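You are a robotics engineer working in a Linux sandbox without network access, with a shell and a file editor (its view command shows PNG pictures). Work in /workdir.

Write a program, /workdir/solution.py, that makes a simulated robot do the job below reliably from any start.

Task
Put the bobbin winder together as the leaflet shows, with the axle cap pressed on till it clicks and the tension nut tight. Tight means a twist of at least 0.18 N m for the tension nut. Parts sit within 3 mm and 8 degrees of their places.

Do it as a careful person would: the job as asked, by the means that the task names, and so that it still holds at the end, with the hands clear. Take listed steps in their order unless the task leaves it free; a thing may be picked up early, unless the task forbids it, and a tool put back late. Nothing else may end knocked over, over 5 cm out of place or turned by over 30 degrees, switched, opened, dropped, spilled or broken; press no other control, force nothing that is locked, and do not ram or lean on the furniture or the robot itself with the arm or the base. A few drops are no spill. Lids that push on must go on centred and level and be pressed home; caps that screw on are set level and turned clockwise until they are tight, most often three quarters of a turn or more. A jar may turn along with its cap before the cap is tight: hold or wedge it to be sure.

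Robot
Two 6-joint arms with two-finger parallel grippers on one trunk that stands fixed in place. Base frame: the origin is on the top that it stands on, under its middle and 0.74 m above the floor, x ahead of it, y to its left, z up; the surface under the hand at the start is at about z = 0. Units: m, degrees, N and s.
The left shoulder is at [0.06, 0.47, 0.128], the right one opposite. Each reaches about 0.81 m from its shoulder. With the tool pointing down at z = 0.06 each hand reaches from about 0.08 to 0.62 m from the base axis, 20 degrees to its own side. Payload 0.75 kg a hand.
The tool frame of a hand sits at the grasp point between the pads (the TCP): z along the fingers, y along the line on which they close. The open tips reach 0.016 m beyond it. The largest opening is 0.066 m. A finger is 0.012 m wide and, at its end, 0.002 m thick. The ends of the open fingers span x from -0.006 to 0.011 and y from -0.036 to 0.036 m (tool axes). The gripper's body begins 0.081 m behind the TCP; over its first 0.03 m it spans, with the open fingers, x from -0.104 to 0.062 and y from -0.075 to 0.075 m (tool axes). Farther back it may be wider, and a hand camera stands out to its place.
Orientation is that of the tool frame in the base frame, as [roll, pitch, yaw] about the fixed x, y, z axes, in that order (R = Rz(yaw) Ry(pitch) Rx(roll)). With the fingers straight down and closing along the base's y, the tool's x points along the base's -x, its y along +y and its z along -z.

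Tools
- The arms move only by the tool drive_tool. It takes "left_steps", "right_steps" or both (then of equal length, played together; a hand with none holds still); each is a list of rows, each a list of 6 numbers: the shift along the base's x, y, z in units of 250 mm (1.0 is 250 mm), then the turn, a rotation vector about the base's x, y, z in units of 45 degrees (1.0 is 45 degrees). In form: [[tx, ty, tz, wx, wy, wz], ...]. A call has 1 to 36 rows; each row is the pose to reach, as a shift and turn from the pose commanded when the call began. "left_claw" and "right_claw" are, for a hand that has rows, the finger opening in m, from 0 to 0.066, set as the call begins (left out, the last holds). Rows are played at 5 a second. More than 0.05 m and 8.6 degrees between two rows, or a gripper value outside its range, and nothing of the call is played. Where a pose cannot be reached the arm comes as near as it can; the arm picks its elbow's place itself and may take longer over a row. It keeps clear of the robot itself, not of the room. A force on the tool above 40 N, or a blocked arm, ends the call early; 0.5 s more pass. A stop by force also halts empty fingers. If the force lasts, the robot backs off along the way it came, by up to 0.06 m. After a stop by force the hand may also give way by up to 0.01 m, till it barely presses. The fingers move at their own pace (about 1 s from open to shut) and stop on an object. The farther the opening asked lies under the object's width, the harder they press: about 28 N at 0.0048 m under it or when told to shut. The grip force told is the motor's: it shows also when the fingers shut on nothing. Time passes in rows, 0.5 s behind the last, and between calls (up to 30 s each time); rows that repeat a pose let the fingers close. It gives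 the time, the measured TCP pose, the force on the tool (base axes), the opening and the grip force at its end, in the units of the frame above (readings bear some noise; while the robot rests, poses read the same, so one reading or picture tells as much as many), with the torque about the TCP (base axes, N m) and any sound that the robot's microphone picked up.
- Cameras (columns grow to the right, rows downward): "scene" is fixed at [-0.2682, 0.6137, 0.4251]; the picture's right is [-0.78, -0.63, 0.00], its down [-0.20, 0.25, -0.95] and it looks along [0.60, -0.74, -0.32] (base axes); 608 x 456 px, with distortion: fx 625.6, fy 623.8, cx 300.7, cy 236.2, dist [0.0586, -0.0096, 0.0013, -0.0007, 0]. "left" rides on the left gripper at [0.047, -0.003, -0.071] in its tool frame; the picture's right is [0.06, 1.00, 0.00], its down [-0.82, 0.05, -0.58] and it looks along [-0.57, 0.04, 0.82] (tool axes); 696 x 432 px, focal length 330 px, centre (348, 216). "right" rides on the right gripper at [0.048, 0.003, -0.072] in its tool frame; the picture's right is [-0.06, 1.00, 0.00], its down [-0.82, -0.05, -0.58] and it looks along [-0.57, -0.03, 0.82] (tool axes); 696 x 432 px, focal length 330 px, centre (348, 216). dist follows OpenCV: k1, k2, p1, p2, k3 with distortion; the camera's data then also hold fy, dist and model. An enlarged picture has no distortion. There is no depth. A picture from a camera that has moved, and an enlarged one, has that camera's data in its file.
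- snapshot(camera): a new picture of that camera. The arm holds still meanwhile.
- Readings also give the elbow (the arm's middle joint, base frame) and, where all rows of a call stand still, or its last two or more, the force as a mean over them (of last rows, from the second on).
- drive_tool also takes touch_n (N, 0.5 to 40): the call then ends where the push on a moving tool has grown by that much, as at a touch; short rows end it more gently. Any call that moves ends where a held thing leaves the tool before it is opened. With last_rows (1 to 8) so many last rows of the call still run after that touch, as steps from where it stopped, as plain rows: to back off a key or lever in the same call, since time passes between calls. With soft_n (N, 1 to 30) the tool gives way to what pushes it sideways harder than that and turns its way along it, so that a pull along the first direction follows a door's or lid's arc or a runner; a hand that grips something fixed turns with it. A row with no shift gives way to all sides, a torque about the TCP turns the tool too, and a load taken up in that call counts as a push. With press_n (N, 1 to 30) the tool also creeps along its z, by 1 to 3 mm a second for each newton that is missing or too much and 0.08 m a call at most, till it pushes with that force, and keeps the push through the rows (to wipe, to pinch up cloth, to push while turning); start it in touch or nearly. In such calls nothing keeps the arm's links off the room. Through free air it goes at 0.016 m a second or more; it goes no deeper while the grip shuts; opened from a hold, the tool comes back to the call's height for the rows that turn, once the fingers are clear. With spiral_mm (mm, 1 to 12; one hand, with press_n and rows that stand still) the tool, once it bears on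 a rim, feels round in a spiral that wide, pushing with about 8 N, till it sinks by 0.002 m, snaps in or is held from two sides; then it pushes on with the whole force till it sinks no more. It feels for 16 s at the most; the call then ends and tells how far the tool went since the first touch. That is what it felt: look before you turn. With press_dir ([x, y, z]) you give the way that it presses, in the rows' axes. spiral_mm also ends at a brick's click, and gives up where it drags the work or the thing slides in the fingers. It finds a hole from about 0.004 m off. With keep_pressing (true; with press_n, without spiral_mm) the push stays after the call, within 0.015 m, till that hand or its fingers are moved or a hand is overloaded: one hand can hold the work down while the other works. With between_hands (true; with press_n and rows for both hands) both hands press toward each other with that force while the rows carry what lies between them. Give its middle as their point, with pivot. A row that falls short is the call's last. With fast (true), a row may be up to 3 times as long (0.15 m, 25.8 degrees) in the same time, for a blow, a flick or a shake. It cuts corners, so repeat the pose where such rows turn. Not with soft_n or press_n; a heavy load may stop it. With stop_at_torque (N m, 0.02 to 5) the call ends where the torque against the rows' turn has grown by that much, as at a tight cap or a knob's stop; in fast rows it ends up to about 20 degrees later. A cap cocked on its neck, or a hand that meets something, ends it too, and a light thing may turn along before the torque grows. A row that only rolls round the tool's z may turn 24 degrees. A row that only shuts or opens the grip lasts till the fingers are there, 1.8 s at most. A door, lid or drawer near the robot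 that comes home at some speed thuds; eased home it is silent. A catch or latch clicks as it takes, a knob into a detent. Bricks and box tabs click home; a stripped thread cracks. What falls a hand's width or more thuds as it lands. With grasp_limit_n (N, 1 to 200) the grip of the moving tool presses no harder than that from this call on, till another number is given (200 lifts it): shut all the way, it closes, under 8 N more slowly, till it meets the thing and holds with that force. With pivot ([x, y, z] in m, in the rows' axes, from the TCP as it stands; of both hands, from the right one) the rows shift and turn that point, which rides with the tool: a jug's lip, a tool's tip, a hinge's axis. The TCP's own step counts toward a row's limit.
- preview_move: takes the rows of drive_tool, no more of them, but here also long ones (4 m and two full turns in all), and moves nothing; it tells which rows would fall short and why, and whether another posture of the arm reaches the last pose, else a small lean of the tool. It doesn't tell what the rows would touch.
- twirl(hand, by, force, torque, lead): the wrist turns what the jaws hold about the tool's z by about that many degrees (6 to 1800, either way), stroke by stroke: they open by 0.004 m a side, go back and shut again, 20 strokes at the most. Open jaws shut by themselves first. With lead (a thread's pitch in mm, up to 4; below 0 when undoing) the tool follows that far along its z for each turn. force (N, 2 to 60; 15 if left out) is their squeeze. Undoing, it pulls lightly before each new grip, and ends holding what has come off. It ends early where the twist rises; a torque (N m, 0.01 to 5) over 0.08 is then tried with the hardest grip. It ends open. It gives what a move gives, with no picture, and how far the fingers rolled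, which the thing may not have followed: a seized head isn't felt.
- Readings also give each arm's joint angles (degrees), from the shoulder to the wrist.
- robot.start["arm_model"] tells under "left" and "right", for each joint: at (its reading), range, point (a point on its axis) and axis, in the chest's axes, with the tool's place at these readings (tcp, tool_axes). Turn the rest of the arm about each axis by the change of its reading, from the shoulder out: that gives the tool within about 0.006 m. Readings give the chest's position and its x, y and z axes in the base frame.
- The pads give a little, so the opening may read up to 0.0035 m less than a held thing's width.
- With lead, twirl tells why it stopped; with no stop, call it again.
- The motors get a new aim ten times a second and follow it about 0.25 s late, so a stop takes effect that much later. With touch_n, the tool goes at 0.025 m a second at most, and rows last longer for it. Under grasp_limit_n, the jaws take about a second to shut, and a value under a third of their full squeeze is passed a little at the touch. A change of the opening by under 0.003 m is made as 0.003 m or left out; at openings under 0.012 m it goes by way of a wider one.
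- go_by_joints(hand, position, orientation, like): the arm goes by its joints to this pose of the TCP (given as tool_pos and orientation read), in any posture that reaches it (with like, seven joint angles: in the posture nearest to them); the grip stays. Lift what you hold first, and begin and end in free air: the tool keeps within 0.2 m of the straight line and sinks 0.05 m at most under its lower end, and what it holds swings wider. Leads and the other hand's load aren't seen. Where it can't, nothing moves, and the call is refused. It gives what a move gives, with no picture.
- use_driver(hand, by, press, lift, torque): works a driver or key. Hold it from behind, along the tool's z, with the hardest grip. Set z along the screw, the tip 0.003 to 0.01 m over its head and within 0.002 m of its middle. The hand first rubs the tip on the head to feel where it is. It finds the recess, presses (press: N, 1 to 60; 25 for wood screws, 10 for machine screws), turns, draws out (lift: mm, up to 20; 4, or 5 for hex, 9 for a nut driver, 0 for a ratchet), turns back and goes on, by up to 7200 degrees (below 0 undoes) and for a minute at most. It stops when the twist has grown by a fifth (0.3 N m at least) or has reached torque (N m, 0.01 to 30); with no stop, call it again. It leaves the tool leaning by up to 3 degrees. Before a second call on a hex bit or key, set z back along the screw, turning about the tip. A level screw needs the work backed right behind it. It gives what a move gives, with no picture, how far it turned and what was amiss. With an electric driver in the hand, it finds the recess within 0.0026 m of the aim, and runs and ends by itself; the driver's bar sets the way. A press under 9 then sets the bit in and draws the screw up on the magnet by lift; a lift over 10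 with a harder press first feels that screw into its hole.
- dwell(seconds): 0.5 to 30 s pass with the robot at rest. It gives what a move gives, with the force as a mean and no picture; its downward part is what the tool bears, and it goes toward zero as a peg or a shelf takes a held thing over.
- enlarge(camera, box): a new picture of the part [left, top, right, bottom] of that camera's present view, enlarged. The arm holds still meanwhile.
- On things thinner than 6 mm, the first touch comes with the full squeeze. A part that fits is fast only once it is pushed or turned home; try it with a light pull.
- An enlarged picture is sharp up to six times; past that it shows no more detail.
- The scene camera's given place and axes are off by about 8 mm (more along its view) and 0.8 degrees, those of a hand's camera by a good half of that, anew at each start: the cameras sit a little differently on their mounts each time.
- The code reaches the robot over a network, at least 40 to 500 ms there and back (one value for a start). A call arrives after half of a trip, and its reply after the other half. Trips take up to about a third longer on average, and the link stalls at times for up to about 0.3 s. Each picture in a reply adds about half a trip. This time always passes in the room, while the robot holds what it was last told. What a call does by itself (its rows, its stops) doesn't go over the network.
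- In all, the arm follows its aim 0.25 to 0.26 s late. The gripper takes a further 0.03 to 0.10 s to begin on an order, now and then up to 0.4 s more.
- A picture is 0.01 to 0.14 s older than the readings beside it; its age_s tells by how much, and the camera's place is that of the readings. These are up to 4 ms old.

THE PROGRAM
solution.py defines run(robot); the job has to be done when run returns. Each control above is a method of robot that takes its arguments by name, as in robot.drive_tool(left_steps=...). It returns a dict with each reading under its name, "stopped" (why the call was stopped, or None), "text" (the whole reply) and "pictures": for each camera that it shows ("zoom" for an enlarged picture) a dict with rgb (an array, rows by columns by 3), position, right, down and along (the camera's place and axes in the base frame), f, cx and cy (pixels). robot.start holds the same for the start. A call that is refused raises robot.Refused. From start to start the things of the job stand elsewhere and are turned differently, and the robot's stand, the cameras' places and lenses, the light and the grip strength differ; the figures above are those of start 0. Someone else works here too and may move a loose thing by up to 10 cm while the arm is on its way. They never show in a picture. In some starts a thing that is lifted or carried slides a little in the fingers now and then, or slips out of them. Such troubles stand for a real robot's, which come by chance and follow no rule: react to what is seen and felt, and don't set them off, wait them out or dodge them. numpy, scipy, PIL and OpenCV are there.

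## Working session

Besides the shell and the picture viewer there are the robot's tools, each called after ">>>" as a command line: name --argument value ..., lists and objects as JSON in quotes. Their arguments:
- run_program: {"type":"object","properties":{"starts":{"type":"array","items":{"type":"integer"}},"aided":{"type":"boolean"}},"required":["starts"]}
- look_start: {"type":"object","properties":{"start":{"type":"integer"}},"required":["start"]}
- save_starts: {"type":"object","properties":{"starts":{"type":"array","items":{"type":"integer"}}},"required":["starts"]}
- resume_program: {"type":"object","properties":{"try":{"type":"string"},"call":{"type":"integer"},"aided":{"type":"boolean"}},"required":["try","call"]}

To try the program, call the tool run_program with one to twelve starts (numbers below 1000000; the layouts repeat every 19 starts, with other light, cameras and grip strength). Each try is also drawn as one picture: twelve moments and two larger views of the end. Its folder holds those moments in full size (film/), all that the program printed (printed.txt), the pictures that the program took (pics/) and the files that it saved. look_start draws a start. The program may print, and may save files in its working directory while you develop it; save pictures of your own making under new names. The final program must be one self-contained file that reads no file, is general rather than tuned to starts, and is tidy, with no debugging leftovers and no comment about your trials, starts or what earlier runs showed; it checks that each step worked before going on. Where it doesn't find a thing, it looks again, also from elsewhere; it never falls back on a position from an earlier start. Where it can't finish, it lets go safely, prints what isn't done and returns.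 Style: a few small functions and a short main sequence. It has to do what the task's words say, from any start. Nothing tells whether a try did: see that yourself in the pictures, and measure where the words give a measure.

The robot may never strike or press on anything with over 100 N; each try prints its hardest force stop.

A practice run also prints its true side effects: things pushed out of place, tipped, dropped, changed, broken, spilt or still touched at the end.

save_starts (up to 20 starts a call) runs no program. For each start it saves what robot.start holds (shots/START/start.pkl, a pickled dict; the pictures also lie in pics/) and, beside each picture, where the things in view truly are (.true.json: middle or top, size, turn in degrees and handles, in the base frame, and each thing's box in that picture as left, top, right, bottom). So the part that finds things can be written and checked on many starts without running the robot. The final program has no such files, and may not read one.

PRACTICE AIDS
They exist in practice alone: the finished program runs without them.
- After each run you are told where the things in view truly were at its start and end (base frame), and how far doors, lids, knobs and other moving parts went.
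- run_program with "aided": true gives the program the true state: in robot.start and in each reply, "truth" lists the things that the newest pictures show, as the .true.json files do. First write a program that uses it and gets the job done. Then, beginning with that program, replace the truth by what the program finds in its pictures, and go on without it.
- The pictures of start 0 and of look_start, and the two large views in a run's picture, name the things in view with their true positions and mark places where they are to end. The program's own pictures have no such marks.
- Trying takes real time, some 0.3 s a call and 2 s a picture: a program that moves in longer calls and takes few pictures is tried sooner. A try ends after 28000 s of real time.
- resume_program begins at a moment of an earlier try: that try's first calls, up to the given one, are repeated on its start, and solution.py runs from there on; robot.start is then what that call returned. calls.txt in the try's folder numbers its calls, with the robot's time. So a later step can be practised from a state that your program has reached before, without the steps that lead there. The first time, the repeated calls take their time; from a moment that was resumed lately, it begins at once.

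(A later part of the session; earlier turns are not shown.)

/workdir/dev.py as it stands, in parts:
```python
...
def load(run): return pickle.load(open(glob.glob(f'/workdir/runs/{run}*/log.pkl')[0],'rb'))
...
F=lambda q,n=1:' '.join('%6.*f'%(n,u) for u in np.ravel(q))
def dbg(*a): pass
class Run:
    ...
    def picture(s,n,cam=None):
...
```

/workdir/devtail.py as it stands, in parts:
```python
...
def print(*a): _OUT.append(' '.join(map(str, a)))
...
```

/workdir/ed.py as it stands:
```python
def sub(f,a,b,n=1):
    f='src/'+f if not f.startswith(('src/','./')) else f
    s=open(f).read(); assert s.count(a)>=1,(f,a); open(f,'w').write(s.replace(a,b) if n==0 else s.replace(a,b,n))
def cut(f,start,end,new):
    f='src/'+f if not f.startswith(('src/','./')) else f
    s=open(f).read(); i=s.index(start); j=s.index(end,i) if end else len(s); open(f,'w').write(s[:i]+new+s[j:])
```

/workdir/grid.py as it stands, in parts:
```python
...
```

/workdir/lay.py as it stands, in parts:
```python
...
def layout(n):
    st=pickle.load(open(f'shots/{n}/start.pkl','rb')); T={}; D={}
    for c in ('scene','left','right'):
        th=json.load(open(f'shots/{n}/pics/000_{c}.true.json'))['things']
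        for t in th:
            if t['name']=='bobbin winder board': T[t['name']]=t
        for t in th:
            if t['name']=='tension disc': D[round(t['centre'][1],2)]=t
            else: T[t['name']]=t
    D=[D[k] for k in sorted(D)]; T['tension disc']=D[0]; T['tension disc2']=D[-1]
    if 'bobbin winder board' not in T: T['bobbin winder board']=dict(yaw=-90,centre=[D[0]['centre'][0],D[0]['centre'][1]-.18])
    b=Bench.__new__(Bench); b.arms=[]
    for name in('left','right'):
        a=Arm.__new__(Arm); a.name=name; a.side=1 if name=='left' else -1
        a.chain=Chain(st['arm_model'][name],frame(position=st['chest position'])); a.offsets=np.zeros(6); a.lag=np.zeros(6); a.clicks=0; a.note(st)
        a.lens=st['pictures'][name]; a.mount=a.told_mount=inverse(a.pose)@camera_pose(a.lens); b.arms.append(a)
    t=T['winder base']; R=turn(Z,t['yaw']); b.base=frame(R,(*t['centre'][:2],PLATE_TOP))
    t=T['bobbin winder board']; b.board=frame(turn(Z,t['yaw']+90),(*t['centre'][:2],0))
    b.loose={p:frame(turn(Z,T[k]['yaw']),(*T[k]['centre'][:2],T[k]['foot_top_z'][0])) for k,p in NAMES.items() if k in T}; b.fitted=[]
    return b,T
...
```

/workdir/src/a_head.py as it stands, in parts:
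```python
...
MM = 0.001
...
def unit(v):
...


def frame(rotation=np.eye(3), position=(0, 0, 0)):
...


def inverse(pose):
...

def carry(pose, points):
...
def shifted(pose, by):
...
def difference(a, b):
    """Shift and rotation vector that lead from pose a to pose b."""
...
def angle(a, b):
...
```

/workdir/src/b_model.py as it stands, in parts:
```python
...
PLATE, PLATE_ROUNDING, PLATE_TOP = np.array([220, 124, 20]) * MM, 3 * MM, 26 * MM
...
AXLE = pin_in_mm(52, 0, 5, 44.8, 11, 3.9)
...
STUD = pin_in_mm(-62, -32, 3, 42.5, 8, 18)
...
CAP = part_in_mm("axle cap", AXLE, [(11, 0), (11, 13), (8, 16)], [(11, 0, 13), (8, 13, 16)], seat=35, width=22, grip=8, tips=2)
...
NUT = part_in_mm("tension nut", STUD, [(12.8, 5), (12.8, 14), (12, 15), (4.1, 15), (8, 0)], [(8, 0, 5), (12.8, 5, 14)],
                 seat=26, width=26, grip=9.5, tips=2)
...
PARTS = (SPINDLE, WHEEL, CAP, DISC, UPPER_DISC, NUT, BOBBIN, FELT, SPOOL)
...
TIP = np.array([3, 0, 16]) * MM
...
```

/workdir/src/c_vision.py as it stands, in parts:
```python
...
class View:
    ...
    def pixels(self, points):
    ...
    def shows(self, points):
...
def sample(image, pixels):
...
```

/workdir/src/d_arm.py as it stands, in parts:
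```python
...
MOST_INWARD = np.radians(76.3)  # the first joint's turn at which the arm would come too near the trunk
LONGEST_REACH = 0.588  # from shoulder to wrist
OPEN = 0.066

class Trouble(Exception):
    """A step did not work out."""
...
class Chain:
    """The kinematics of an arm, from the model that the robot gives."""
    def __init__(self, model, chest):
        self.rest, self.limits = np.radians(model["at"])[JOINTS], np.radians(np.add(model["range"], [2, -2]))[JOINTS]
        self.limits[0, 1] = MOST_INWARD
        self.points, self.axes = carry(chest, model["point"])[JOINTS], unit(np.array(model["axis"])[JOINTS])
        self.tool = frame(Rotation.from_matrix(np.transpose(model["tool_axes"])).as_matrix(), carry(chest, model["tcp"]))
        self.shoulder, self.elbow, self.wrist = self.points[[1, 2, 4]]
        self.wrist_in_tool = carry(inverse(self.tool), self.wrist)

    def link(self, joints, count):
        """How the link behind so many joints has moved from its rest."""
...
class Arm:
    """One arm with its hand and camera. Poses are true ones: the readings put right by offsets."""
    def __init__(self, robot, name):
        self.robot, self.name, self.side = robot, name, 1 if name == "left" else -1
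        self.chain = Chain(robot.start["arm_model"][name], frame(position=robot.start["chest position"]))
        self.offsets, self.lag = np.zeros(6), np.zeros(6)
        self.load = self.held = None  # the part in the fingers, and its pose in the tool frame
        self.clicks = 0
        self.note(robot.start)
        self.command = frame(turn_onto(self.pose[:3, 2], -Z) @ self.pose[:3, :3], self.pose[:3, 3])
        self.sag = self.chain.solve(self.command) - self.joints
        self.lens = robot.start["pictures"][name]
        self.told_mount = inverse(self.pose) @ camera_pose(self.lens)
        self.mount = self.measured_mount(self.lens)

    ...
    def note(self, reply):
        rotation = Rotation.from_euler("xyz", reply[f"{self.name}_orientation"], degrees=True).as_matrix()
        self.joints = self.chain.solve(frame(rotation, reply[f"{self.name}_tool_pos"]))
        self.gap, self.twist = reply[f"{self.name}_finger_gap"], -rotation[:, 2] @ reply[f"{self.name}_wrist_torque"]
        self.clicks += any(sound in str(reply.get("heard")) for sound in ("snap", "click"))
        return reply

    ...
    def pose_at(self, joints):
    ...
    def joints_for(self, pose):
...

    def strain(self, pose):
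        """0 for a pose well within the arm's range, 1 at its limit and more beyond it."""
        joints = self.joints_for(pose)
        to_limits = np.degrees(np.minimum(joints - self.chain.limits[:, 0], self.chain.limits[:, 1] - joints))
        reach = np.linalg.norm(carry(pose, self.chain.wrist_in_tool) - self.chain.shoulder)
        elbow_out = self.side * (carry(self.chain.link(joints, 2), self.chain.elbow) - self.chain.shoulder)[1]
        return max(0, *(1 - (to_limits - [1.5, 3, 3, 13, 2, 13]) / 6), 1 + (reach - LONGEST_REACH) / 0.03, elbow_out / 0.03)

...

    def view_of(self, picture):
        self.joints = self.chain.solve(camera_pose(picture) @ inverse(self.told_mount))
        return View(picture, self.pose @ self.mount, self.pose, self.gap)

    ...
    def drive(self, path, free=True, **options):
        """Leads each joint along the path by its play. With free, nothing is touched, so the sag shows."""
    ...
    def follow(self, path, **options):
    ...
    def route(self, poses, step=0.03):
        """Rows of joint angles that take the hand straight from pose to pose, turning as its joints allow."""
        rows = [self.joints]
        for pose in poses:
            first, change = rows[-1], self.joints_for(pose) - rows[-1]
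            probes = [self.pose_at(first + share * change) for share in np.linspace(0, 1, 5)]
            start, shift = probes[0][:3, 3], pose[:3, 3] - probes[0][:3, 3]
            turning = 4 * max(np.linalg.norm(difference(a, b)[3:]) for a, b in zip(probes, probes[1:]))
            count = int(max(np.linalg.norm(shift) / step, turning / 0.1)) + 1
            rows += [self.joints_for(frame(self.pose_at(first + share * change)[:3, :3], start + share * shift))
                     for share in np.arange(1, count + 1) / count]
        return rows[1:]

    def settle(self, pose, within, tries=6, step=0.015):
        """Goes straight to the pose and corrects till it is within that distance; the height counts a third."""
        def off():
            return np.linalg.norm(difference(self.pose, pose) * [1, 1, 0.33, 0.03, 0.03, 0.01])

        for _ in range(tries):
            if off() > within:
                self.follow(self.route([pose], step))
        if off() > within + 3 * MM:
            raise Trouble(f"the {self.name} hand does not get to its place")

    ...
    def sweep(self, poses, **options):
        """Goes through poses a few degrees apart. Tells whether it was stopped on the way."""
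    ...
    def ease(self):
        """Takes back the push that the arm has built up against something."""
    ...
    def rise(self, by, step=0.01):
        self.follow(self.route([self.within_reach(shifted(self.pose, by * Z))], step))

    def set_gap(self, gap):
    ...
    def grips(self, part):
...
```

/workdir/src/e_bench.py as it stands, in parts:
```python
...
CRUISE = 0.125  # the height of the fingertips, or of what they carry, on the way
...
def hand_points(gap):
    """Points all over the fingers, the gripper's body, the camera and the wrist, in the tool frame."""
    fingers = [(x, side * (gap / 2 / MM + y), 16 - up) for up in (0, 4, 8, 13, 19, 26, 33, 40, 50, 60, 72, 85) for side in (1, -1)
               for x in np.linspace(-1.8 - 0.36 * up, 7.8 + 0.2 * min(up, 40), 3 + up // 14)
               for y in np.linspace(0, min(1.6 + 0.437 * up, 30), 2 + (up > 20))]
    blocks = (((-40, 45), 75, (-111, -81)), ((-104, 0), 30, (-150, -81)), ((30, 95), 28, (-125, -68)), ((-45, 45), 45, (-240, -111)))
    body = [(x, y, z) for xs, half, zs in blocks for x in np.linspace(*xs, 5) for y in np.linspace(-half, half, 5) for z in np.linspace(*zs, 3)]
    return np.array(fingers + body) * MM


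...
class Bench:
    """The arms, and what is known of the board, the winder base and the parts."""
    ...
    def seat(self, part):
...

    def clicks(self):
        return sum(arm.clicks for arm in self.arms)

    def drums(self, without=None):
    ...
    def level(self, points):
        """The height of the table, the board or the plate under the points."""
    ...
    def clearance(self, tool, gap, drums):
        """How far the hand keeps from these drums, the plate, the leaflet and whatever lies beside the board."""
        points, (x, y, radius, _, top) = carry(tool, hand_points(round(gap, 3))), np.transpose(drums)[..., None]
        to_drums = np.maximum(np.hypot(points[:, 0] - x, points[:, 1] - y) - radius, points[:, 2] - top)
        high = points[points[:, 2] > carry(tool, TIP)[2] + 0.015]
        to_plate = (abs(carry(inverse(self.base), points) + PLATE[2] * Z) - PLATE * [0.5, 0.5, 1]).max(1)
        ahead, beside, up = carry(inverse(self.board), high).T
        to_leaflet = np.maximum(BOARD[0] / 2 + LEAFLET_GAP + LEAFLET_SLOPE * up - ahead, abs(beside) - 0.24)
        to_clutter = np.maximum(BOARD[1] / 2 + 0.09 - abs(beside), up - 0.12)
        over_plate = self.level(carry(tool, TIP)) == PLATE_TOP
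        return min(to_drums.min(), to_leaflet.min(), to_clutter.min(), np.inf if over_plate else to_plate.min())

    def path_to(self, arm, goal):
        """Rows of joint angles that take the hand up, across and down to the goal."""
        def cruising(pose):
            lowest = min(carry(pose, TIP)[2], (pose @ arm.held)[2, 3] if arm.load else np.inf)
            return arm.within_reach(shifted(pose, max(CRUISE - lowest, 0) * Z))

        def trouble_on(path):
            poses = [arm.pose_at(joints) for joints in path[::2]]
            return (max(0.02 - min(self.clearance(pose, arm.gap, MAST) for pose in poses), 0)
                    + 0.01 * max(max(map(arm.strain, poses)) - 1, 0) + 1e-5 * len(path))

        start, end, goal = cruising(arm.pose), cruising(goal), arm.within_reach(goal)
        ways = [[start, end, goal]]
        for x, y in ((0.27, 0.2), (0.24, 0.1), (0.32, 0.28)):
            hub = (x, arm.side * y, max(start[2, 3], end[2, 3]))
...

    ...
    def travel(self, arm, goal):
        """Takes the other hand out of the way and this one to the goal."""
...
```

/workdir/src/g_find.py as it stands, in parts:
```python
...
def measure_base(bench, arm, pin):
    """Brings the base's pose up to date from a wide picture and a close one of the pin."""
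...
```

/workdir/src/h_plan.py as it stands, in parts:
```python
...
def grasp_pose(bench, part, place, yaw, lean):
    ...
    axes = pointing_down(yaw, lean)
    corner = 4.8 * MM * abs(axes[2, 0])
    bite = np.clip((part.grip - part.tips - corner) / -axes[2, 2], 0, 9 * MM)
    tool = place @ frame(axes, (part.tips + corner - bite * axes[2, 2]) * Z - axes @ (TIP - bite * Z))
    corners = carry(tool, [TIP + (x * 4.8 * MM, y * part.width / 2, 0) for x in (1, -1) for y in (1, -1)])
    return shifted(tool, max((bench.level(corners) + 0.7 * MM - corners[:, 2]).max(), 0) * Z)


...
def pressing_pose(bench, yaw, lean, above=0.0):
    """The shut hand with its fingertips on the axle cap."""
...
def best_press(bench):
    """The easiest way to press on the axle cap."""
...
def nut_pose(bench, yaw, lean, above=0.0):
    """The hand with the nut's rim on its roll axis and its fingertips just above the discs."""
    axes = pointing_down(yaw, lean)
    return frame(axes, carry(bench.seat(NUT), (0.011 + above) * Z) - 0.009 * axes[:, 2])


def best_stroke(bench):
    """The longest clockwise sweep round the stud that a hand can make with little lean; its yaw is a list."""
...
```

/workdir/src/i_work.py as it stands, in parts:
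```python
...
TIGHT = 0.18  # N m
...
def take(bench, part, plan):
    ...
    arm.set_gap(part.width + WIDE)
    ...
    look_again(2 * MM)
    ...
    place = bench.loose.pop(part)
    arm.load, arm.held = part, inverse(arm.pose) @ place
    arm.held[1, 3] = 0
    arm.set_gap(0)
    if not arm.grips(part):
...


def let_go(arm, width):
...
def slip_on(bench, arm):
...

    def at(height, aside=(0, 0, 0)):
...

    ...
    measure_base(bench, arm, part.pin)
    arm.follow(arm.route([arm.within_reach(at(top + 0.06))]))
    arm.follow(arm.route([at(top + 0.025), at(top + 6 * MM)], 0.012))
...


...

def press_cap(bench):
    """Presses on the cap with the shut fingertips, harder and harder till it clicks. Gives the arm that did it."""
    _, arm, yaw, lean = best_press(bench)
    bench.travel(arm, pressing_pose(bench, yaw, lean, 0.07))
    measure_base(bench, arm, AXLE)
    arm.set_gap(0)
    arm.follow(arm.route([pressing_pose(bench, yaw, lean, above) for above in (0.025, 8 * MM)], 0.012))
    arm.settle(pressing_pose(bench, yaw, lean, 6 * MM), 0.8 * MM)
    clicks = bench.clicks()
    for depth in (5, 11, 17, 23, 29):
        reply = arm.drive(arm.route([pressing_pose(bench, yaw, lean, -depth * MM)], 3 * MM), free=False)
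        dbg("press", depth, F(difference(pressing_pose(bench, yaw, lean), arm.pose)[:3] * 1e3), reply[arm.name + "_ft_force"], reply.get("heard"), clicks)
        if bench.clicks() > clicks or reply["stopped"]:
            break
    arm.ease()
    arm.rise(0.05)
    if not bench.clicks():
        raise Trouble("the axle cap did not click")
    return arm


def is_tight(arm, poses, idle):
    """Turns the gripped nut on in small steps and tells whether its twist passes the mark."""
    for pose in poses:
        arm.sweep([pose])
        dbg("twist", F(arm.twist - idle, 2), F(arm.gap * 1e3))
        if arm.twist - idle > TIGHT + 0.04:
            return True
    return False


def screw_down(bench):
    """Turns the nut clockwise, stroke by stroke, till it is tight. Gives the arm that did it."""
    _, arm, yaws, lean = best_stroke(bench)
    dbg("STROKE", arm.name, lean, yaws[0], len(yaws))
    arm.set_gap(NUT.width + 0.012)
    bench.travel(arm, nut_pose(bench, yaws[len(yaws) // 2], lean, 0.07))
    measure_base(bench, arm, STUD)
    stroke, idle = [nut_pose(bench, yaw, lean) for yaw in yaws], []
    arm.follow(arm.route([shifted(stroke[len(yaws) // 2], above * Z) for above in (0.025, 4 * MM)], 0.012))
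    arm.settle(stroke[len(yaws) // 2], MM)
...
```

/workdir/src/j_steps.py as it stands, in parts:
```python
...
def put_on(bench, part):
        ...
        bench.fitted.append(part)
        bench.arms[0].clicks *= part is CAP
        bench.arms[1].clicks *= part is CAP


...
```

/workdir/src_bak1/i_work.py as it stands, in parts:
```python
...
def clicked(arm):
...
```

View /workdir/v/a.png

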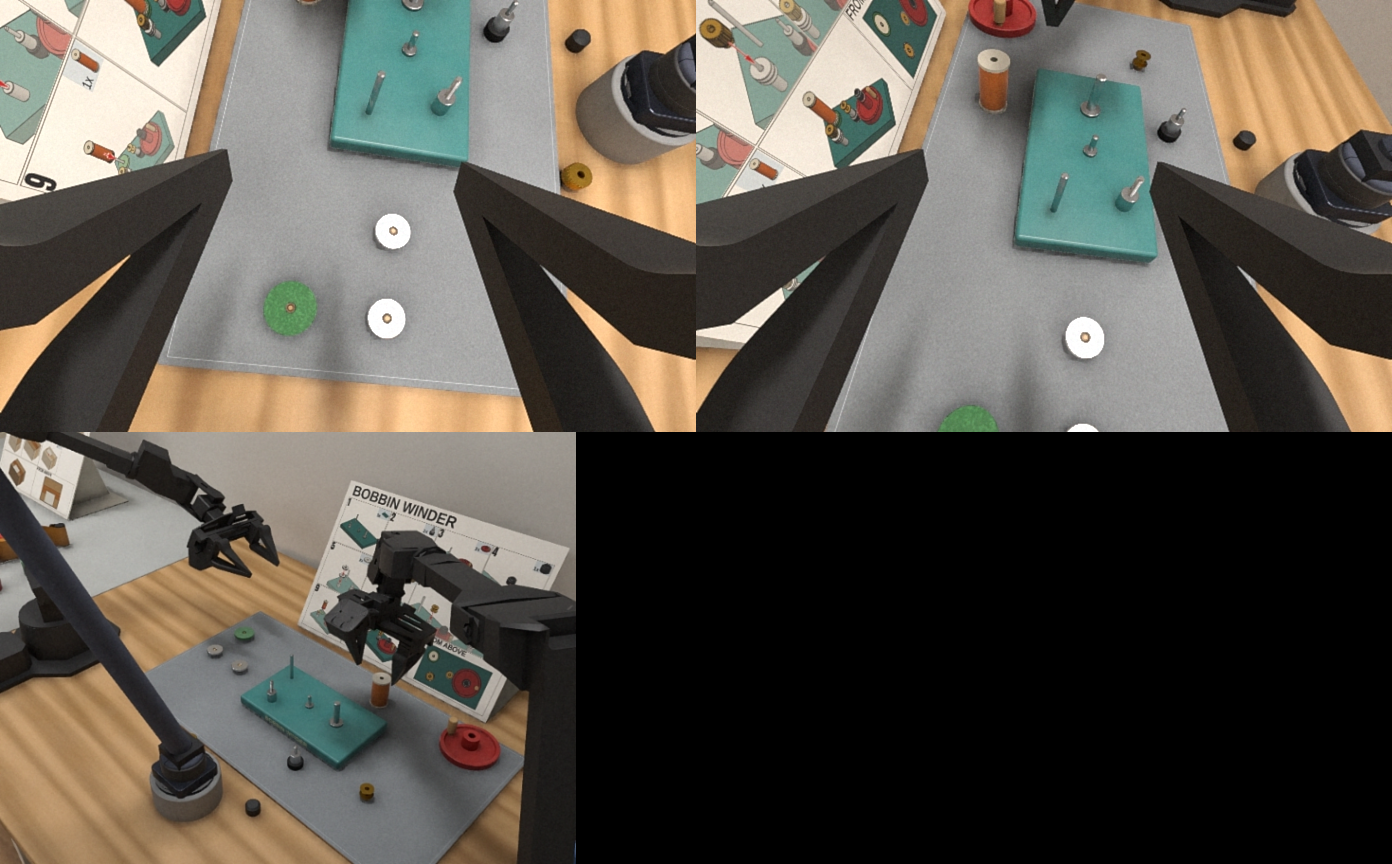

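```bash
cd /workdir && cat main_survey.py cover3.py | head -40; cp -r src src_bak2; cat > /tmp/e1.py <<'EOF'
import sys; sys.path.insert(0,'/workdir')
from ed import *
# arm
sub('d_arm.py', 'LONGEST_REACH = 0.588  # from shoulder to wrist\n', 'LEAST_BEND = np.radians(10)  # a straighter wrist flips round\nLONGEST_REACH = 0.588  # from shoulder to wrist\nELBOW_ROOM = 0.03  # how far an elbow may swing out beyond its shoulder, toward the wall\n')
sub('d_arm.py', 'self.limits[0, 1] = MOST_INWARD', 'self.limits[0, 1], self.limits[4, 0] = MOST_INWARD, LEAST_BEND')
sub('d_arm.py', '        self.clicks = 0\n', '        self.clicked = False\n')
sub('d_arm.py', 'self.clicks += any(', 'self.clicked |= any(')
cut('d_arm.py', '    def strain(self, pose):', '    def view_of', '''    def elbow_out(self, joints):
        return self.side * (carry(self.chain.link(joints, 2), self.chain.elbow) - self.chain.shoulder)[1]

    def strain(self, pose):
        """0 for a pose well within the arm's range, 1 at its limit and more beyond it."""
        joints = self.joints_for(pose)
        to_limits = np.degrees(np.minimum(joints - self.chain.limits[:, 0], self.chain.limits[:, 1] - joints))
        reach = np.linalg.norm(carry(pose, self.chain.wrist_in_tool) - self.chain.shoulder)
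        return max(0, *(1 - (to_limits - [1.5, 3, 3, 13, 2, 13]) / 6), 1 + (reach - LONGEST_REACH) / 0.03,
                   self.elbow_out(joints) / ELBOW_ROOM)

    def within_reach(self, pose):
        """The pose, drawn in if it lies too far out, or pushed out if the elbow has no room."""
        out = carry(pose, self.chain.wrist_in_tool) - self.chain.shoulder
        beyond = np.linalg.norm(out[:2]) - np.sqrt((LONGEST_REACH + MM) ** 2 - out[2] ** 2)
        pose = shifted(pose, -max(beyond, 0) * unit(out * [1, 1, 0]))
        while self.elbow_out(self.joints_for(pose)) > ELBOW_ROOM + 3 * MM:
            pose = shifted(pose, 2 * MM * unit(out * [1, 1, 0]))
        return pose

''')
cut('d_arm.py', '        for pose in poses:\n            first, change', '    def settle', '''        for pose in map(self.within_reach, poses):
            first, change = rows[-1], self.joints_for(pose) - rows[-1]
            probes = [self.pose_at(first + share * change) for share in np.linspace(0, 1, 5)]
            start, shift = probes[0][:3, 3], pose[:3, 3] - probes[0][:3, 3]
            turning = 4 * max(np.linalg.norm(difference(a, b)[3:]) for a, b in zip(probes, probes[1:]))
            count = int(max(np.linalg.norm(shift) / step, turning / 0.1)) + 1
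            way = (frame(self.pose_at(first + share * change)[:3, :3], start + share * shift) for share in np.arange(1, count + 1) / count)
            rows += map(self.joints_for, map(self.within_reach, way))
        return rows[1:]

''')
sub('d_arm.py', 'self.route([self.within_reach(shifted(self.pose, by * Z))], step)', 'self.route([shifted(self.pose, by * Z)], step)')
sub('e_bench.py', 'return arm.within_reach(shifted(pose, max(CRUISE - lowest, 0) * Z))', 'return shifted(pose, max(CRUISE - lowest, 0) * Z)')
sub('e_bench.py', 'start, end, goal = cruising(arm.pose), cruising(goal), arm.within_reach(goal)', 'start, end = cruising(arm.pose), cruising(goal)')
sub('e_bench.py', '''    def clicks(self):
        return sum(arm.clicks for arm in self.arms)
''', '''    def clicked(self):
        """Whether a click has been heard since a part was last taken."""
        return any(arm.clicked for arm in self.arms)
''')
sub('e_bench.py', '((30, 95), 28, (-125, -68))', '((30, 72), 25, (-125, -66))')
sub('e_bench.py', '''        over_plate = self.level(carry(tool, TIP)) == PLATE_TOP
        return min(to_drums.min(), to_leaflet.min(), to_clutter.min(), np.inf if over_plate else to_plate.min())''',
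'''        body = points[carry(inverse(tool), points)[:, 2] < -0.06]
        over_plate = self.level(carry(tool, TIP)) == PLATE_TOP
        return min(to_drums.min(), to_leaflet.min(), to_clutter.min(), (body[:, 2] - self.level(body)).min(),
                   np.inf if over_plate else to_plate.min())''')
sub('e_bench.py', 'the plate, the leaflet and whatever', 'the table, the plate, the leaflet and whatever')
sub('i_work.py', 'arm.route([arm.within_reach(at(top + 0.06))])', 'arm.route([at(top + 0.06)])')
sub('./lay.py', 'a.clicks=0', 'a.clicked=False')
EOF
python3 /tmp/e1.py && time python3 t6.py
```

```text
def run(robot):
    bench = Bench(robot)
    survey(bench)
    robot.snapshot(camera="scene")
exec(open('cover.py').read().split("    C=[]")[0])
C=[]
for x,y,z,yaw,lean in itertools.product(np.arange(.2,.46,.02),(-.2,),(.28,.31),(180,),range(-20,41,5)):
    T=frame(pointing_down(yaw,lean),(x,y,z)); q=a.chain.solve(T); d=np.degrees(q); el=carry(a.chain.link(q,2),a.chain.elbow)
    if d[0]>72 or d[4]>116 or abs(d[5])>160 or el[1]<-.485 or np.linalg.norm(carry(T,a.chain.wrist_in_tool)-a.chain.shoulder)>.56: continue
    v=View(a.lens,T@a.mount); v.__dict__['blind']=blind
    r=P-v.eye; ok=v.shows(P)&(np.linalg.norm(r,axis=1)<.52)&(-unit(r)[:,2]>np.cos(np.radians(45)))
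    C.append(((round(x,2),round(y,2),z,yaw,lean),ok,d))
M=np.array([c[1] for c in C]); rng=np.random.default_rng(0)
for n in (3,4):
    best=[]
    sc=lambda c:(c>0).mean(-1)+.05*(c>1).mean(-1)
    for t in range(40):
        S=list(rng.integers(len(C),size=n))
        for it in range(3*n):
            k=it%n; rest=M[S[:k]+S[k+1:]].sum(0); S[k]=int(sc(M+rest).argmax())
        best.append((sc(M[S].sum(0)).round(3),M[S].any(0).mean().round(3),tuple(sorted(S))))
    for b,c,S in sorted(set(best))[::-1][:3]: print(n,b,c,[tuple(map(float,C[i][0])) for i in S])
0 | spi r0 0.0| whe r12 0.4| cap r12 0.4 Pl0 0.4| dis l0 0.2| dis l0 0.2| nut l24 1.5 Sr0 315| bob r0 0.0| fel l12 0.4| spo r12 0.8 t 3
1 | spi r12 0.6| whe r0 0.1| cap r-34 4.3 Pr0 0.0| dis l0 0.1| dis l0 0.1 Sl0 308| bob r0 0.0| fel l0 0.0| spo r12 0.4 t 3
2 | spi r12 1.3| whe r0 0.0| cap r24 1.4 Pr0 0.0| dis l12 1.0| dis l12 1.1| nut l24 1.5 Sr0 308| bob r0 0.0| fel l-34 4.2| spo r24 1.7 t 4
3 | spi r0 0.3| whe r0 0.0| cap r12 0.5 Pr0 0.0| dis l0 0.0| dis l0 0.0| nut l12 0.4 Sr0 315| bob r0 0.0| fel l0 0.0| spo l0 0.1 t 3
4 | spi l24 1.7| whe r0 0.1| cap r24 2.6 Pr0 0.0| dis l0 0.0| dis l0 0.0| nut l0 0.0 Sl0 315| bob r0 0.2| fel l0 0.0| spo l12 0.5 t 3
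5 | spi r12 0.4| whe r0 0.0| cap r12 0.8 Pr0 0.0| dis l24 1.5| dis l24 1.5| nut l24 1.5 Sr0 315| bob r0 0.0| fel l-34 4.7| spo r12 0.6 t 4
6 | spi r12 0.5| whe r0 0.0| cap r24 1.4 Pr0 0.0| dis l0 0.2| dis l0 0.2| nut l0 0.3 Sl0 308| bob r0 0.0| fel l0 0.0| spo r0 0.2 t 2
7 | spi r12 1.1| whe r0 0.0| cap r0 0.3 Pr0 0.0| dis l0 0.0| dis l0 0.0| nut r-24 4.3 Sl0 315| bob r0 0.0| fel l0 0.0| spo r0 0.1 t 3
8 | spi r12 0.6| whe r12 0.9| cap r24 1.5 Pl12 1.0| dis l0 0.1| dis l0 0.0| nut l24 2.5 Sl0 308| bob r0 0.4| fel l0 0.0| spo l0 0.0 t 3
9 | spi r34 3.2| whe r12 0.9| cap r24 1.5 Pl0 0.0| dis l0 0.2| dis l0 0.3| nut l12 0.4 Sl0 308| bob r12 0.4| fel l12 0.4| spo r12 1.0 t 3
10 | spi r12 0.4| whe r0 0.0| cap r12 1.4 Pl0 0.0| dis l24 1.5| dis l24 1.5| nut l24 1.5 Sl-32 120| bob r12 0.4| fel l12 0.5| spo l12 0.7 t 3
11 | spi r12 1.0| whe r0 0.1| cap r34 3.0 Pr0 0.0| dis l0 0.0| dis l0 0.0| nut l12 0.4 Sl0 315| bob r0 0.2| fel l0 0.0| spo l0 0.0 t 3
12 | spi r12 0.4| whe r0 0.3| cap r24 1.9 Pl0 0.0| dis l0 0.0| dis l0 0.0| nut l0 0.0 Sl0 315| bob r12 0.4| fel l12 0.4| spo l12 0.6 t 3
13 | spi r12 0.4| whe r12 0.5| cap r34 3.1 Pr12 0.8| dis l0 0.0| dis l0 0.0| nut l0 0.0 Sl0 308| bob r0 0.0| fel l0 0.2| spo l12 0.5 t 3
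14 | spi r24 1.5| whe r34 10.6| cap l0 0.0 Pl0 0.0| dis l-24 1.7| dis l24 1.4| nut r12 0.7 Sr-14 128| bob r24 1.5| fel l12 0.4| spo l12 0.5 t 4
15 | spi r12 0.7| whe r12 0.6| cap r12 0.4 Pl0 0.0| dis l0 0.0| dis l0 0.0| nut l12 0.6 Sl0 308| bob r12 0.4| fel l0 0.0| spo l0 0.2 t 3
16 | whe r0 0.1| cap r12 0.4 Pr0 0.0| dis l0 0.4| dis l0 0.3| nut l12 1.1 Sr0 315| fel l12 0.4| spo l12 0.4 t 3
17 | spi r0 0.2| whe r0 0.1| cap r0 0.4 Pr0 0.0| dis l0 0.0| dis l0 0.0| nut l0 0.0 Sl0 315| bob r0 0.0| fel l0 0.0| spo r0 0.3 t 3
18 | spi r0 0.1| whe r0 0.1| cap r24 1.5 Pr0 0.0| dis l0 0.0| dis l0 0.0| nut l12 0.5 Sl0 308| bob r0 0.1| fel l0 0.0| spo l0 0.1 t 3
real	0m57.667s
user	0m57.087s
sys	0m0.093s
```

```bash
cd /workdir && cat > /tmp/e2.py <<'EOF'
import sys; sys.path.insert(0,'/workdir')
from ed import *
cut('h_plan.py', '    corner = 4.8 * MM * abs(axes[2, 0])', '    corners = carry', '''    bite = np.clip((part.grip - part.tips - 4.8 * MM * abs(axes[2, 0])) / max(-axes[2, 2], 0.2), 0, 11 * MM)
    tool = place @ frame(axes, part.grip * Z - axes @ (TIP - bite * Z))
''')
sub('i_work.py', '''    arm.load, arm.held = part, inverse(arm.pose) @ place
''', '''    arm.load, arm.held = part, inverse(arm.pose) @ place
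    bench.arms[0].clicked = bench.arms[1].clicked = False
''')
cut('i_work.py', 'def press_cap(bench):', None, '''def press_cap(bench):
    """Presses on the cap with the shut fingertips, harder and harder till it clicks."""
    _, arm, yaw, lean = best_press(bench)
    bench.travel(arm, pressing_pose(bench, yaw, lean, 0.07))
    measure_base(bench, arm, AXLE)
    arm.set_gap(0)
    arm.follow(arm.route([pressing_pose(bench, yaw, lean, above) for above in (0.025, 8 * MM)], 0.012))
    arm.settle(pressing_pose(bench, yaw, lean, 6 * MM), 0.8 * MM)
    for depth in (5, 10, 14, 18, 22):
        reply = arm.drive(arm.route([pressing_pose(bench, yaw, lean, -depth * MM)], 3 * MM), free=False)
        dbg("press", depth, F(difference(pressing_pose(bench, yaw, lean), arm.pose)[:3] * 1e3), reply[arm.name + "_ft_force"], reply.get("heard"))
        if arm.clicked or reply["stopped"]:
            break
    arm.ease()
    arm.rise(0.05)
    if not arm.clicked:
        raise Trouble("the axle cap did not click")
    return arm


def turn_nut(arm, stroke, friction):
    """Turns the gripped nut through the stroke, a little at a time. Tells whether it has become stiff."""
    for poses in np.array_split(stroke, len(stroke) // 6 + 1):
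        stopped = arm.sweep(poses, stop_at_torque=0.09)
        dbg("   turn", stopped, F(arm.twist - friction, 2), F(arm.gap * 1e3), F(difference(poses[-1], arm.pose)[:3] * 1e3))
        if stopped or arm.twist - friction > 0.1 or not arm.grips(NUT):
            return True
    return False


def holding_twist(arm, steps, friction):
    """Turns the gripped nut on in small steps till it is well past the mark. Gives the twist that it bore."""
    most = 0.0
    for pose in steps:
        arm.sweep([pose])
        dbg("   twist", F(arm.twist - friction, 2), F(arm.gap * 1e3), F(difference(pose, arm.pose)[:3] * 1e3))
        most = max(most, arm.twist - friction)
        if most > TIGHT + 0.05 or arm.twist - friction < most - 0.06 or not arm.grips(NUT):
            break
    return most


def screw_down(bench):
    """Turns the nut clockwise, stroke by stroke, till two fresh grips in a row find it tight."""
    _, arm, yaws, lean = best_stroke(bench)
    dbg("STROKE", arm.name, lean, yaws[0], len(yaws))
    middle, frictions, stiff, tight = yaws[len(yaws) // 2], [], False, 0
    arm.set_gap(NUT.width + 0.012)
    bench.travel(arm, nut_pose(bench, middle, lean, 0.07))
    measure_base(bench, arm, STUD)
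    stroke = [nut_pose(bench, yaw, lean) for yaw in yaws]
    arm.follow(arm.route([nut_pose(bench, middle, lean, above) for above in (0.025, 4 * MM)], 0.012))
    arm.settle(nut_pose(bench, middle, lean), MM)
    for _ in range(6 + 480 // len(yaws)):
        reached = min(range(len(yaws)), key=lambda k: angle(stroke[k][:3, 1], arm.pose[:3, 1]))
        if abs(np.array(difference(stroke[reached], arm.pose)[:3])).max() > 7 * MM:
            raise Trouble("the fingers have come off the tension nut")
        arm.follow([arm.joints_for(pose) for pose in stroke[reached::-1]])
        frictions.append(-arm.twist)
        arm.settle(stroke[0], 0.8 * MM)
        arm.set_gap(0)
        dbg("stroke", F(difference(stroke[0], arm.pose)[:3] * 1e3), F(frictions[-1], 2), F(arm.gap * 1e3))
        if not arm.grips(NUT):
            raise Trouble("the fingers missed the tension nut")
        if stiff:
            steps = [nut_pose(bench, yaws[0] - by, lean) for by in range(6, 34, 3)]
            twist = holding_twist(arm, steps, np.median(frictions))
            stiff, tight = twist > 0.07, (tight + 1) * (twist > TIGHT + 0.01)
        else:
            stiff = turn_nut(arm, stroke[1:], np.median(frictions))
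        if tight == 2:
            let_go(arm, NUT.width)
            return arm
        arm.ease()
        arm.set_gap(NUT.width + 0.012)
    raise Trouble("the tension nut does not come tight")
''')
sub('h_plan.py', '''    return frame(axes, carry(bench.seat(NUT), (0.011 + above) * Z) - 0.009 * axes[:, 2])''',
 '''    return frame(axes, carry(bench.seat(NUT), (0.011 + above) * Z) - axes @ (2 * MM, 0, 9 * MM))''')
sub('h_plan.py', "The hand with the nut's rim on its roll axis and", "The hand with the nut's rim between its pads and")
sub('j_steps.py', '''        bench.arms[0].clicks *= part is CAP
        bench.arms[1].clicks *= part is CAP
''', '')
EOF
python3 /tmp/e2.py; grep -n -A12 "STROKE" runs/030_start45/dbg.txt | head -50 | cut -c1-120; python3 - <<'EOF'
from dev import *
for n in ('028_start19','029_start31'):
    try:
        r=Run(n); print(len(r.log),[ (i+1,c[0]) for i,c in enumerate(r.log) if c[2]['pictures']]); S=pickle.load(open(r.dir+'/states.pkl','rb')); print(max(S), S[max(S)]['arms'][0]['offsets'])
    except Exception as e: print(n,e)
EOF
ls runs | grep -E "^02[89]|^030" | tr '\n' ' '
```

```text
118:  [249] STROKE right 0 225.0 43
119-  [253] base moved 0.3 0.4 0.3 -0.05 0.02 -0.08 share 1.00 147 sd 0.19 0.22 0.28
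120-  [259] stroke 1.6 1.9 -3.1 0.11 23.7
121-  [261]    end False 0.16 -1.1 3.1 -4.3
122-  [265] stroke 1.8 2.3 -1.2 0.11 24.4
123-  [267]    end False 0.09 -0.9 3.8 -2.1
124-  [271] stroke -0.4 0.2 -5.1 0.11 27.8
125-  [272]    end True -0.28 0.3 -0.2 -4.7
126-  [275] stroke 0.9 1.5 -0.2 0.13 24.4
127-  [276] twist 0.05 24.4
128-  [277] twist -0.00 24.4
129-  [278] twist 0.03 24.4
130-  [279] twist 0.02 24.4
--
149:  [321] STROKE right 0 225.0 43
150-  [325] base moved -0.0 -1.2 -0.6 -0.02 0.00 -1.00 share 0.03 4 sd 3.00 1.35 2.72
151-  [325] base moved 6.2 11.7 10.7 0.11 -0.04 -8.33 share 0.70 96 sd 11.67 7.51 14.41
152-  [334] stroke -1.2 2.4 11.8 0.13 0.0
153-the tension nut does not come tight; trying again
154-  [337] TROUBLE the tension nut does not come tight
155:  [337] STROKE right 0 225.0 43
156-  [341] base moved 1.0 1.1 1.2 -0.03 0.05 0.01 share 0.71 98 sd 1.64 1.03 2.33
157-  [349] stroke -3.2 0.4 6.3 0.09 0.0
158-the tension nut does not come tight; trying again
159-  [352] TROUBLE the tension nut does not come tight
160:  [352] STROKE right 0 225.0 43
161-  [356] base moved -0.2 0.4 0.0 -0.05 0.06 0.05 share 0.71 99 sd 1.63 1.01 2.34
162-  [365] stroke 0.9 1.2 13.5 0.12 0.0
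163-the tension nut does not come tight; trying again
164-  [368] TROUBLE the tension nut does not come tight
165:  [368] STROKE right 0 225.0 43
166-  [372] base moved 0.2 0.1 0.2 0.01 -0.01 0.00 share 0.73 101 sd 1.60 0.98 2.38
167-  [376] stroke 0.4 -1.3 7.5 0.09 0.0
168-the tension nut does not come tight; trying again
169-  [379] TROUBLE the tension nut does not come tight
170:  [379] STROKE right 0 225.0 43
171-  [383] base moved -0.0 0.1 0.0 -0.02 0.02 0.01 share 0.73 102 sd 1.61 0.96 2.38
172-  [391] stroke 1.4 -0.5 13.0 0.09 0.0
173-the tension nut does not come tight; trying again
174-  [394] TROUBLE the tension nut does not come tight
175-FAILED tension nut Trouble('the tension nut is not in its place')
176-  [394] PLAN bobbin right 150 0 0.0
177-  [398] measure bobbin moved 1.2 -1.0 -0.5 tilt 0.9 share 0.89 135
178-  [400] measure bobbin moved -0.0 0.1 -0.1 tilt 0.7 share 0.81 123
179-  [402] at grasp -0.4 -0.0 -1.4
180-  [405] measure bobbin moved 1.5 1.8 1.2 tilt 1.6 share 0.81 79
181-  [405] in hand 0.5 -0.3 8.5 axis 1.1 -1.0 gap 18.9
182-  [407] measure bobbin moved -0.4 -0.2 -0.1 tilt 18.7 share 0.83 81
32 [(4, 'snapshot'), (6, 'snapshot'), (8, 'snapshot'), (10, 'snapshot'), (12, 'snapshot'), (14, 'snapshot'), (16, 'snapshot'), (19, 'snapshot'), (21, 'snapshot'), (23, 'snapshot'), (25, 'snapshot'), (27, 'snapshot'), (29, 'snapshot'), (31, 'snapshot'), (32, 'snapshot')]
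31 [-0.02132924 -0.00347418  0.00254153  0.04126886 -0.01704991  0.02647235]
32 [(4, 'snapshot'), (6, 'snapshot'), (8, 'snapshot'), (10, 'snapshot'), (12, 'snapshot'), (14, 'snapshot'), (16, 'snapshot'), (19, 'snapshot'), (21, 'snapshot'), (23, 'snapshot'), (25, 'snapshot'), (27, 'snapshot'), (29, 'snapshot'), (31, 'snapshot'), (32, 'snapshot')]
31 [-0.0253039   0.001118   -0.0078098   0.04672058  0.01495366 -0.04875283]
028_start19 028_start20 028_start21 028_start23 028_start24 028_start25 028_start26 028_start27 028_start28 028_start30 029_start22 029_start29 029_start31 029_start32 029_start33 029_start34 029_start35 029_start36 029_start37 030_start38 030_start39 030_start40 030_start41 030_start42 030_start43 030_start44 030_start45 030_start46 030_start47 030_start49 030_start52 
```

```bash
cd /workdir && cat > sv.py <<'EOF'
from dev import *
NAMES=dict(zip(PARTS,('tyred spindle', 'crank wheel', 'axle cap', 'tension disc', 'tension disc', 'tension nut', 'brass bobbin', 'spool felt', 'thread spool')))
def bench_at(r,n):
    S=pickle.load(open(r.dir+'/states.pkl','rb')); st=S[n] if n is not None else S[min(k for k in S if S[k]['board'] is not None)]
    b=Bench.__new__(Bench); b.arms=[]; P={p.name:p for p in PARTS}
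    for d in st['arms']:
        a=Arm.__new__(Arm); vars(a).update(d); a.load=P.get(d.get('load')); a.lens=r.start['pictures'][a.name]; a.clicked=False
        a.chain=Chain(r.start['arm_model'][a.name],frame(position=r.start['chest position'])); b.arms.append(a)
    b.base,b.board,b.loose,b.fitted,b.pegs=st['base'],st['board'],{P[k]:v for k,v in st['loose'].items()},[P[k] for k in st['fitted']],st.get('pegs',[])
    return b
def view_at(r,b,n):
    rep=r.log[n-1][2]; cam=r.log[n-1][1]['camera']; a=b.arms[cam=='right']; a.gap=rep.get(cam+'_finger_gap',a.gap); v=a.view_of(r.picture(n)); v.call=n; return v
def survey_data(name):
    r=Run(name); b=bench_at(r,None); b.loose={}
    ns=[i+1 for i,c in enumerate(r.log[:36]) if c[0]=='snapshot' and c[1]['camera']!='scene'][:14]
    views=[view_at(r,b,n) for n in ns]; T={}
    for c in r.log[:ns[-1]]:
        for t in c[2].get('truth',[]): T[t['name']+(str(round(t['centre'][1],2)) if t['name']=='tension disc' else '')]=t
    return r,b,views,T
RUNS=sorted(os.path.basename(d) for d in glob.glob('/workdir/runs/02[89]_*')+glob.glob('/workdir/runs/030_*'))
EOF
cat > t7.py <<'EOF'
from sv import *
import sys,re
def truth_of(r):
    return json.load(open(r.dir+'/pics/000_scene.true.json')) if os.path.exists(r.dir+'/pics/000_scene.true.json') else None
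r,b,views,T=survey_data(RUNS[0]); print(len(T), os.listdir(r.dir), os.listdir(r.dir+'/pics')[:12])
r,b,views,T=survey_data(RUNS[-1]); print(len(T))
EOF
python3 t7.py
```

```text
13 ['film', 'calls.txt', 'solution.py', 'printed.txt', 'pics', 'log.pkl', 'film.png', 'states.pkl'] ['007_left.json', '028_right.json', '000_scene.png', '039_scene.png', '000_left.json', '000_left.png', '038_right.png', '010_left.json', '017_left.json', '000_scene.json', '015_left.png', '020_left.png']
13
```

```bash
cd /workdir && cat > det0.py <<'EOF'
from sv import *
import sys,time
CELL=2*MM
def top_view(bench,views):
    grid=np.stack(np.meshgrid(np.arange(-0.1,0.6,CELL),np.arange(-0.5,0.5,CELL),[0.0],indexing='ij'),-1)[:,:,0]
    grid[...,2]=bench.level(grid)+0.01
    out=[]
    for v in views:
        out.append((sample(v.colour,v.pixels(grid)),v.shows(grid)&(unit(v.eye-grid)[...,2]>0.55)))
    return grid,out
def oddness(bench,views):
    grid,out=top_view(bench,views)
    tot=cnt=0; col=0; singles=[]
    for im,ok in out:
        L=np.log(im+12)
        lab=np.dstack([L.mean(2)*40,(L[...,0]-L[...,1])*100+128,(L[...,1]-L[...,2])*100+128])
        # unseen cells alternate between the extremes, so they leave the median alone
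        chk=(np.indices(ok.shape).sum(0)%2*255)[...,None]
        bg=cv2.medianBlur(np.where(ok[...,None],np.clip(lab,1,254),chk).astype(np.uint8),41)
        d=np.linalg.norm(lab-bg,axis=2); o=d**2/(d**2+15**2)*ok
        tot=tot+o; cnt=cnt+ok; col=col+im*ok[...,None]; singles.append(o)
    return grid,tot/(cnt+0.3),col/np.maximum(cnt,1)[...,None],cnt
if __name__=='__main__':
    ims=[]
    for n in sys.argv[1:]:
        r,b,views,T=survey_data(RUNS[int(n)]); views=views[:4]+views[7:11]
        t=time.time(); grid_,odd,col,cnt=oddness(b,views); print(time.time()-t)
        ims+= [col[::-1,::-1,::-1].astype(np.uint8).copy(),np.dstack([(odd*255).astype(np.uint8)[::-1,::-1]]*3)]
    grid(ims,'v/a.png',4,500)
EOF
python3 det0.py 0 5 7 10 12 15
```

```text
0.35938358306884766
0.30928778648376465
0.36010122299194336
0.3460667133331299
0.29233789443969727
0.3489089012145996
```

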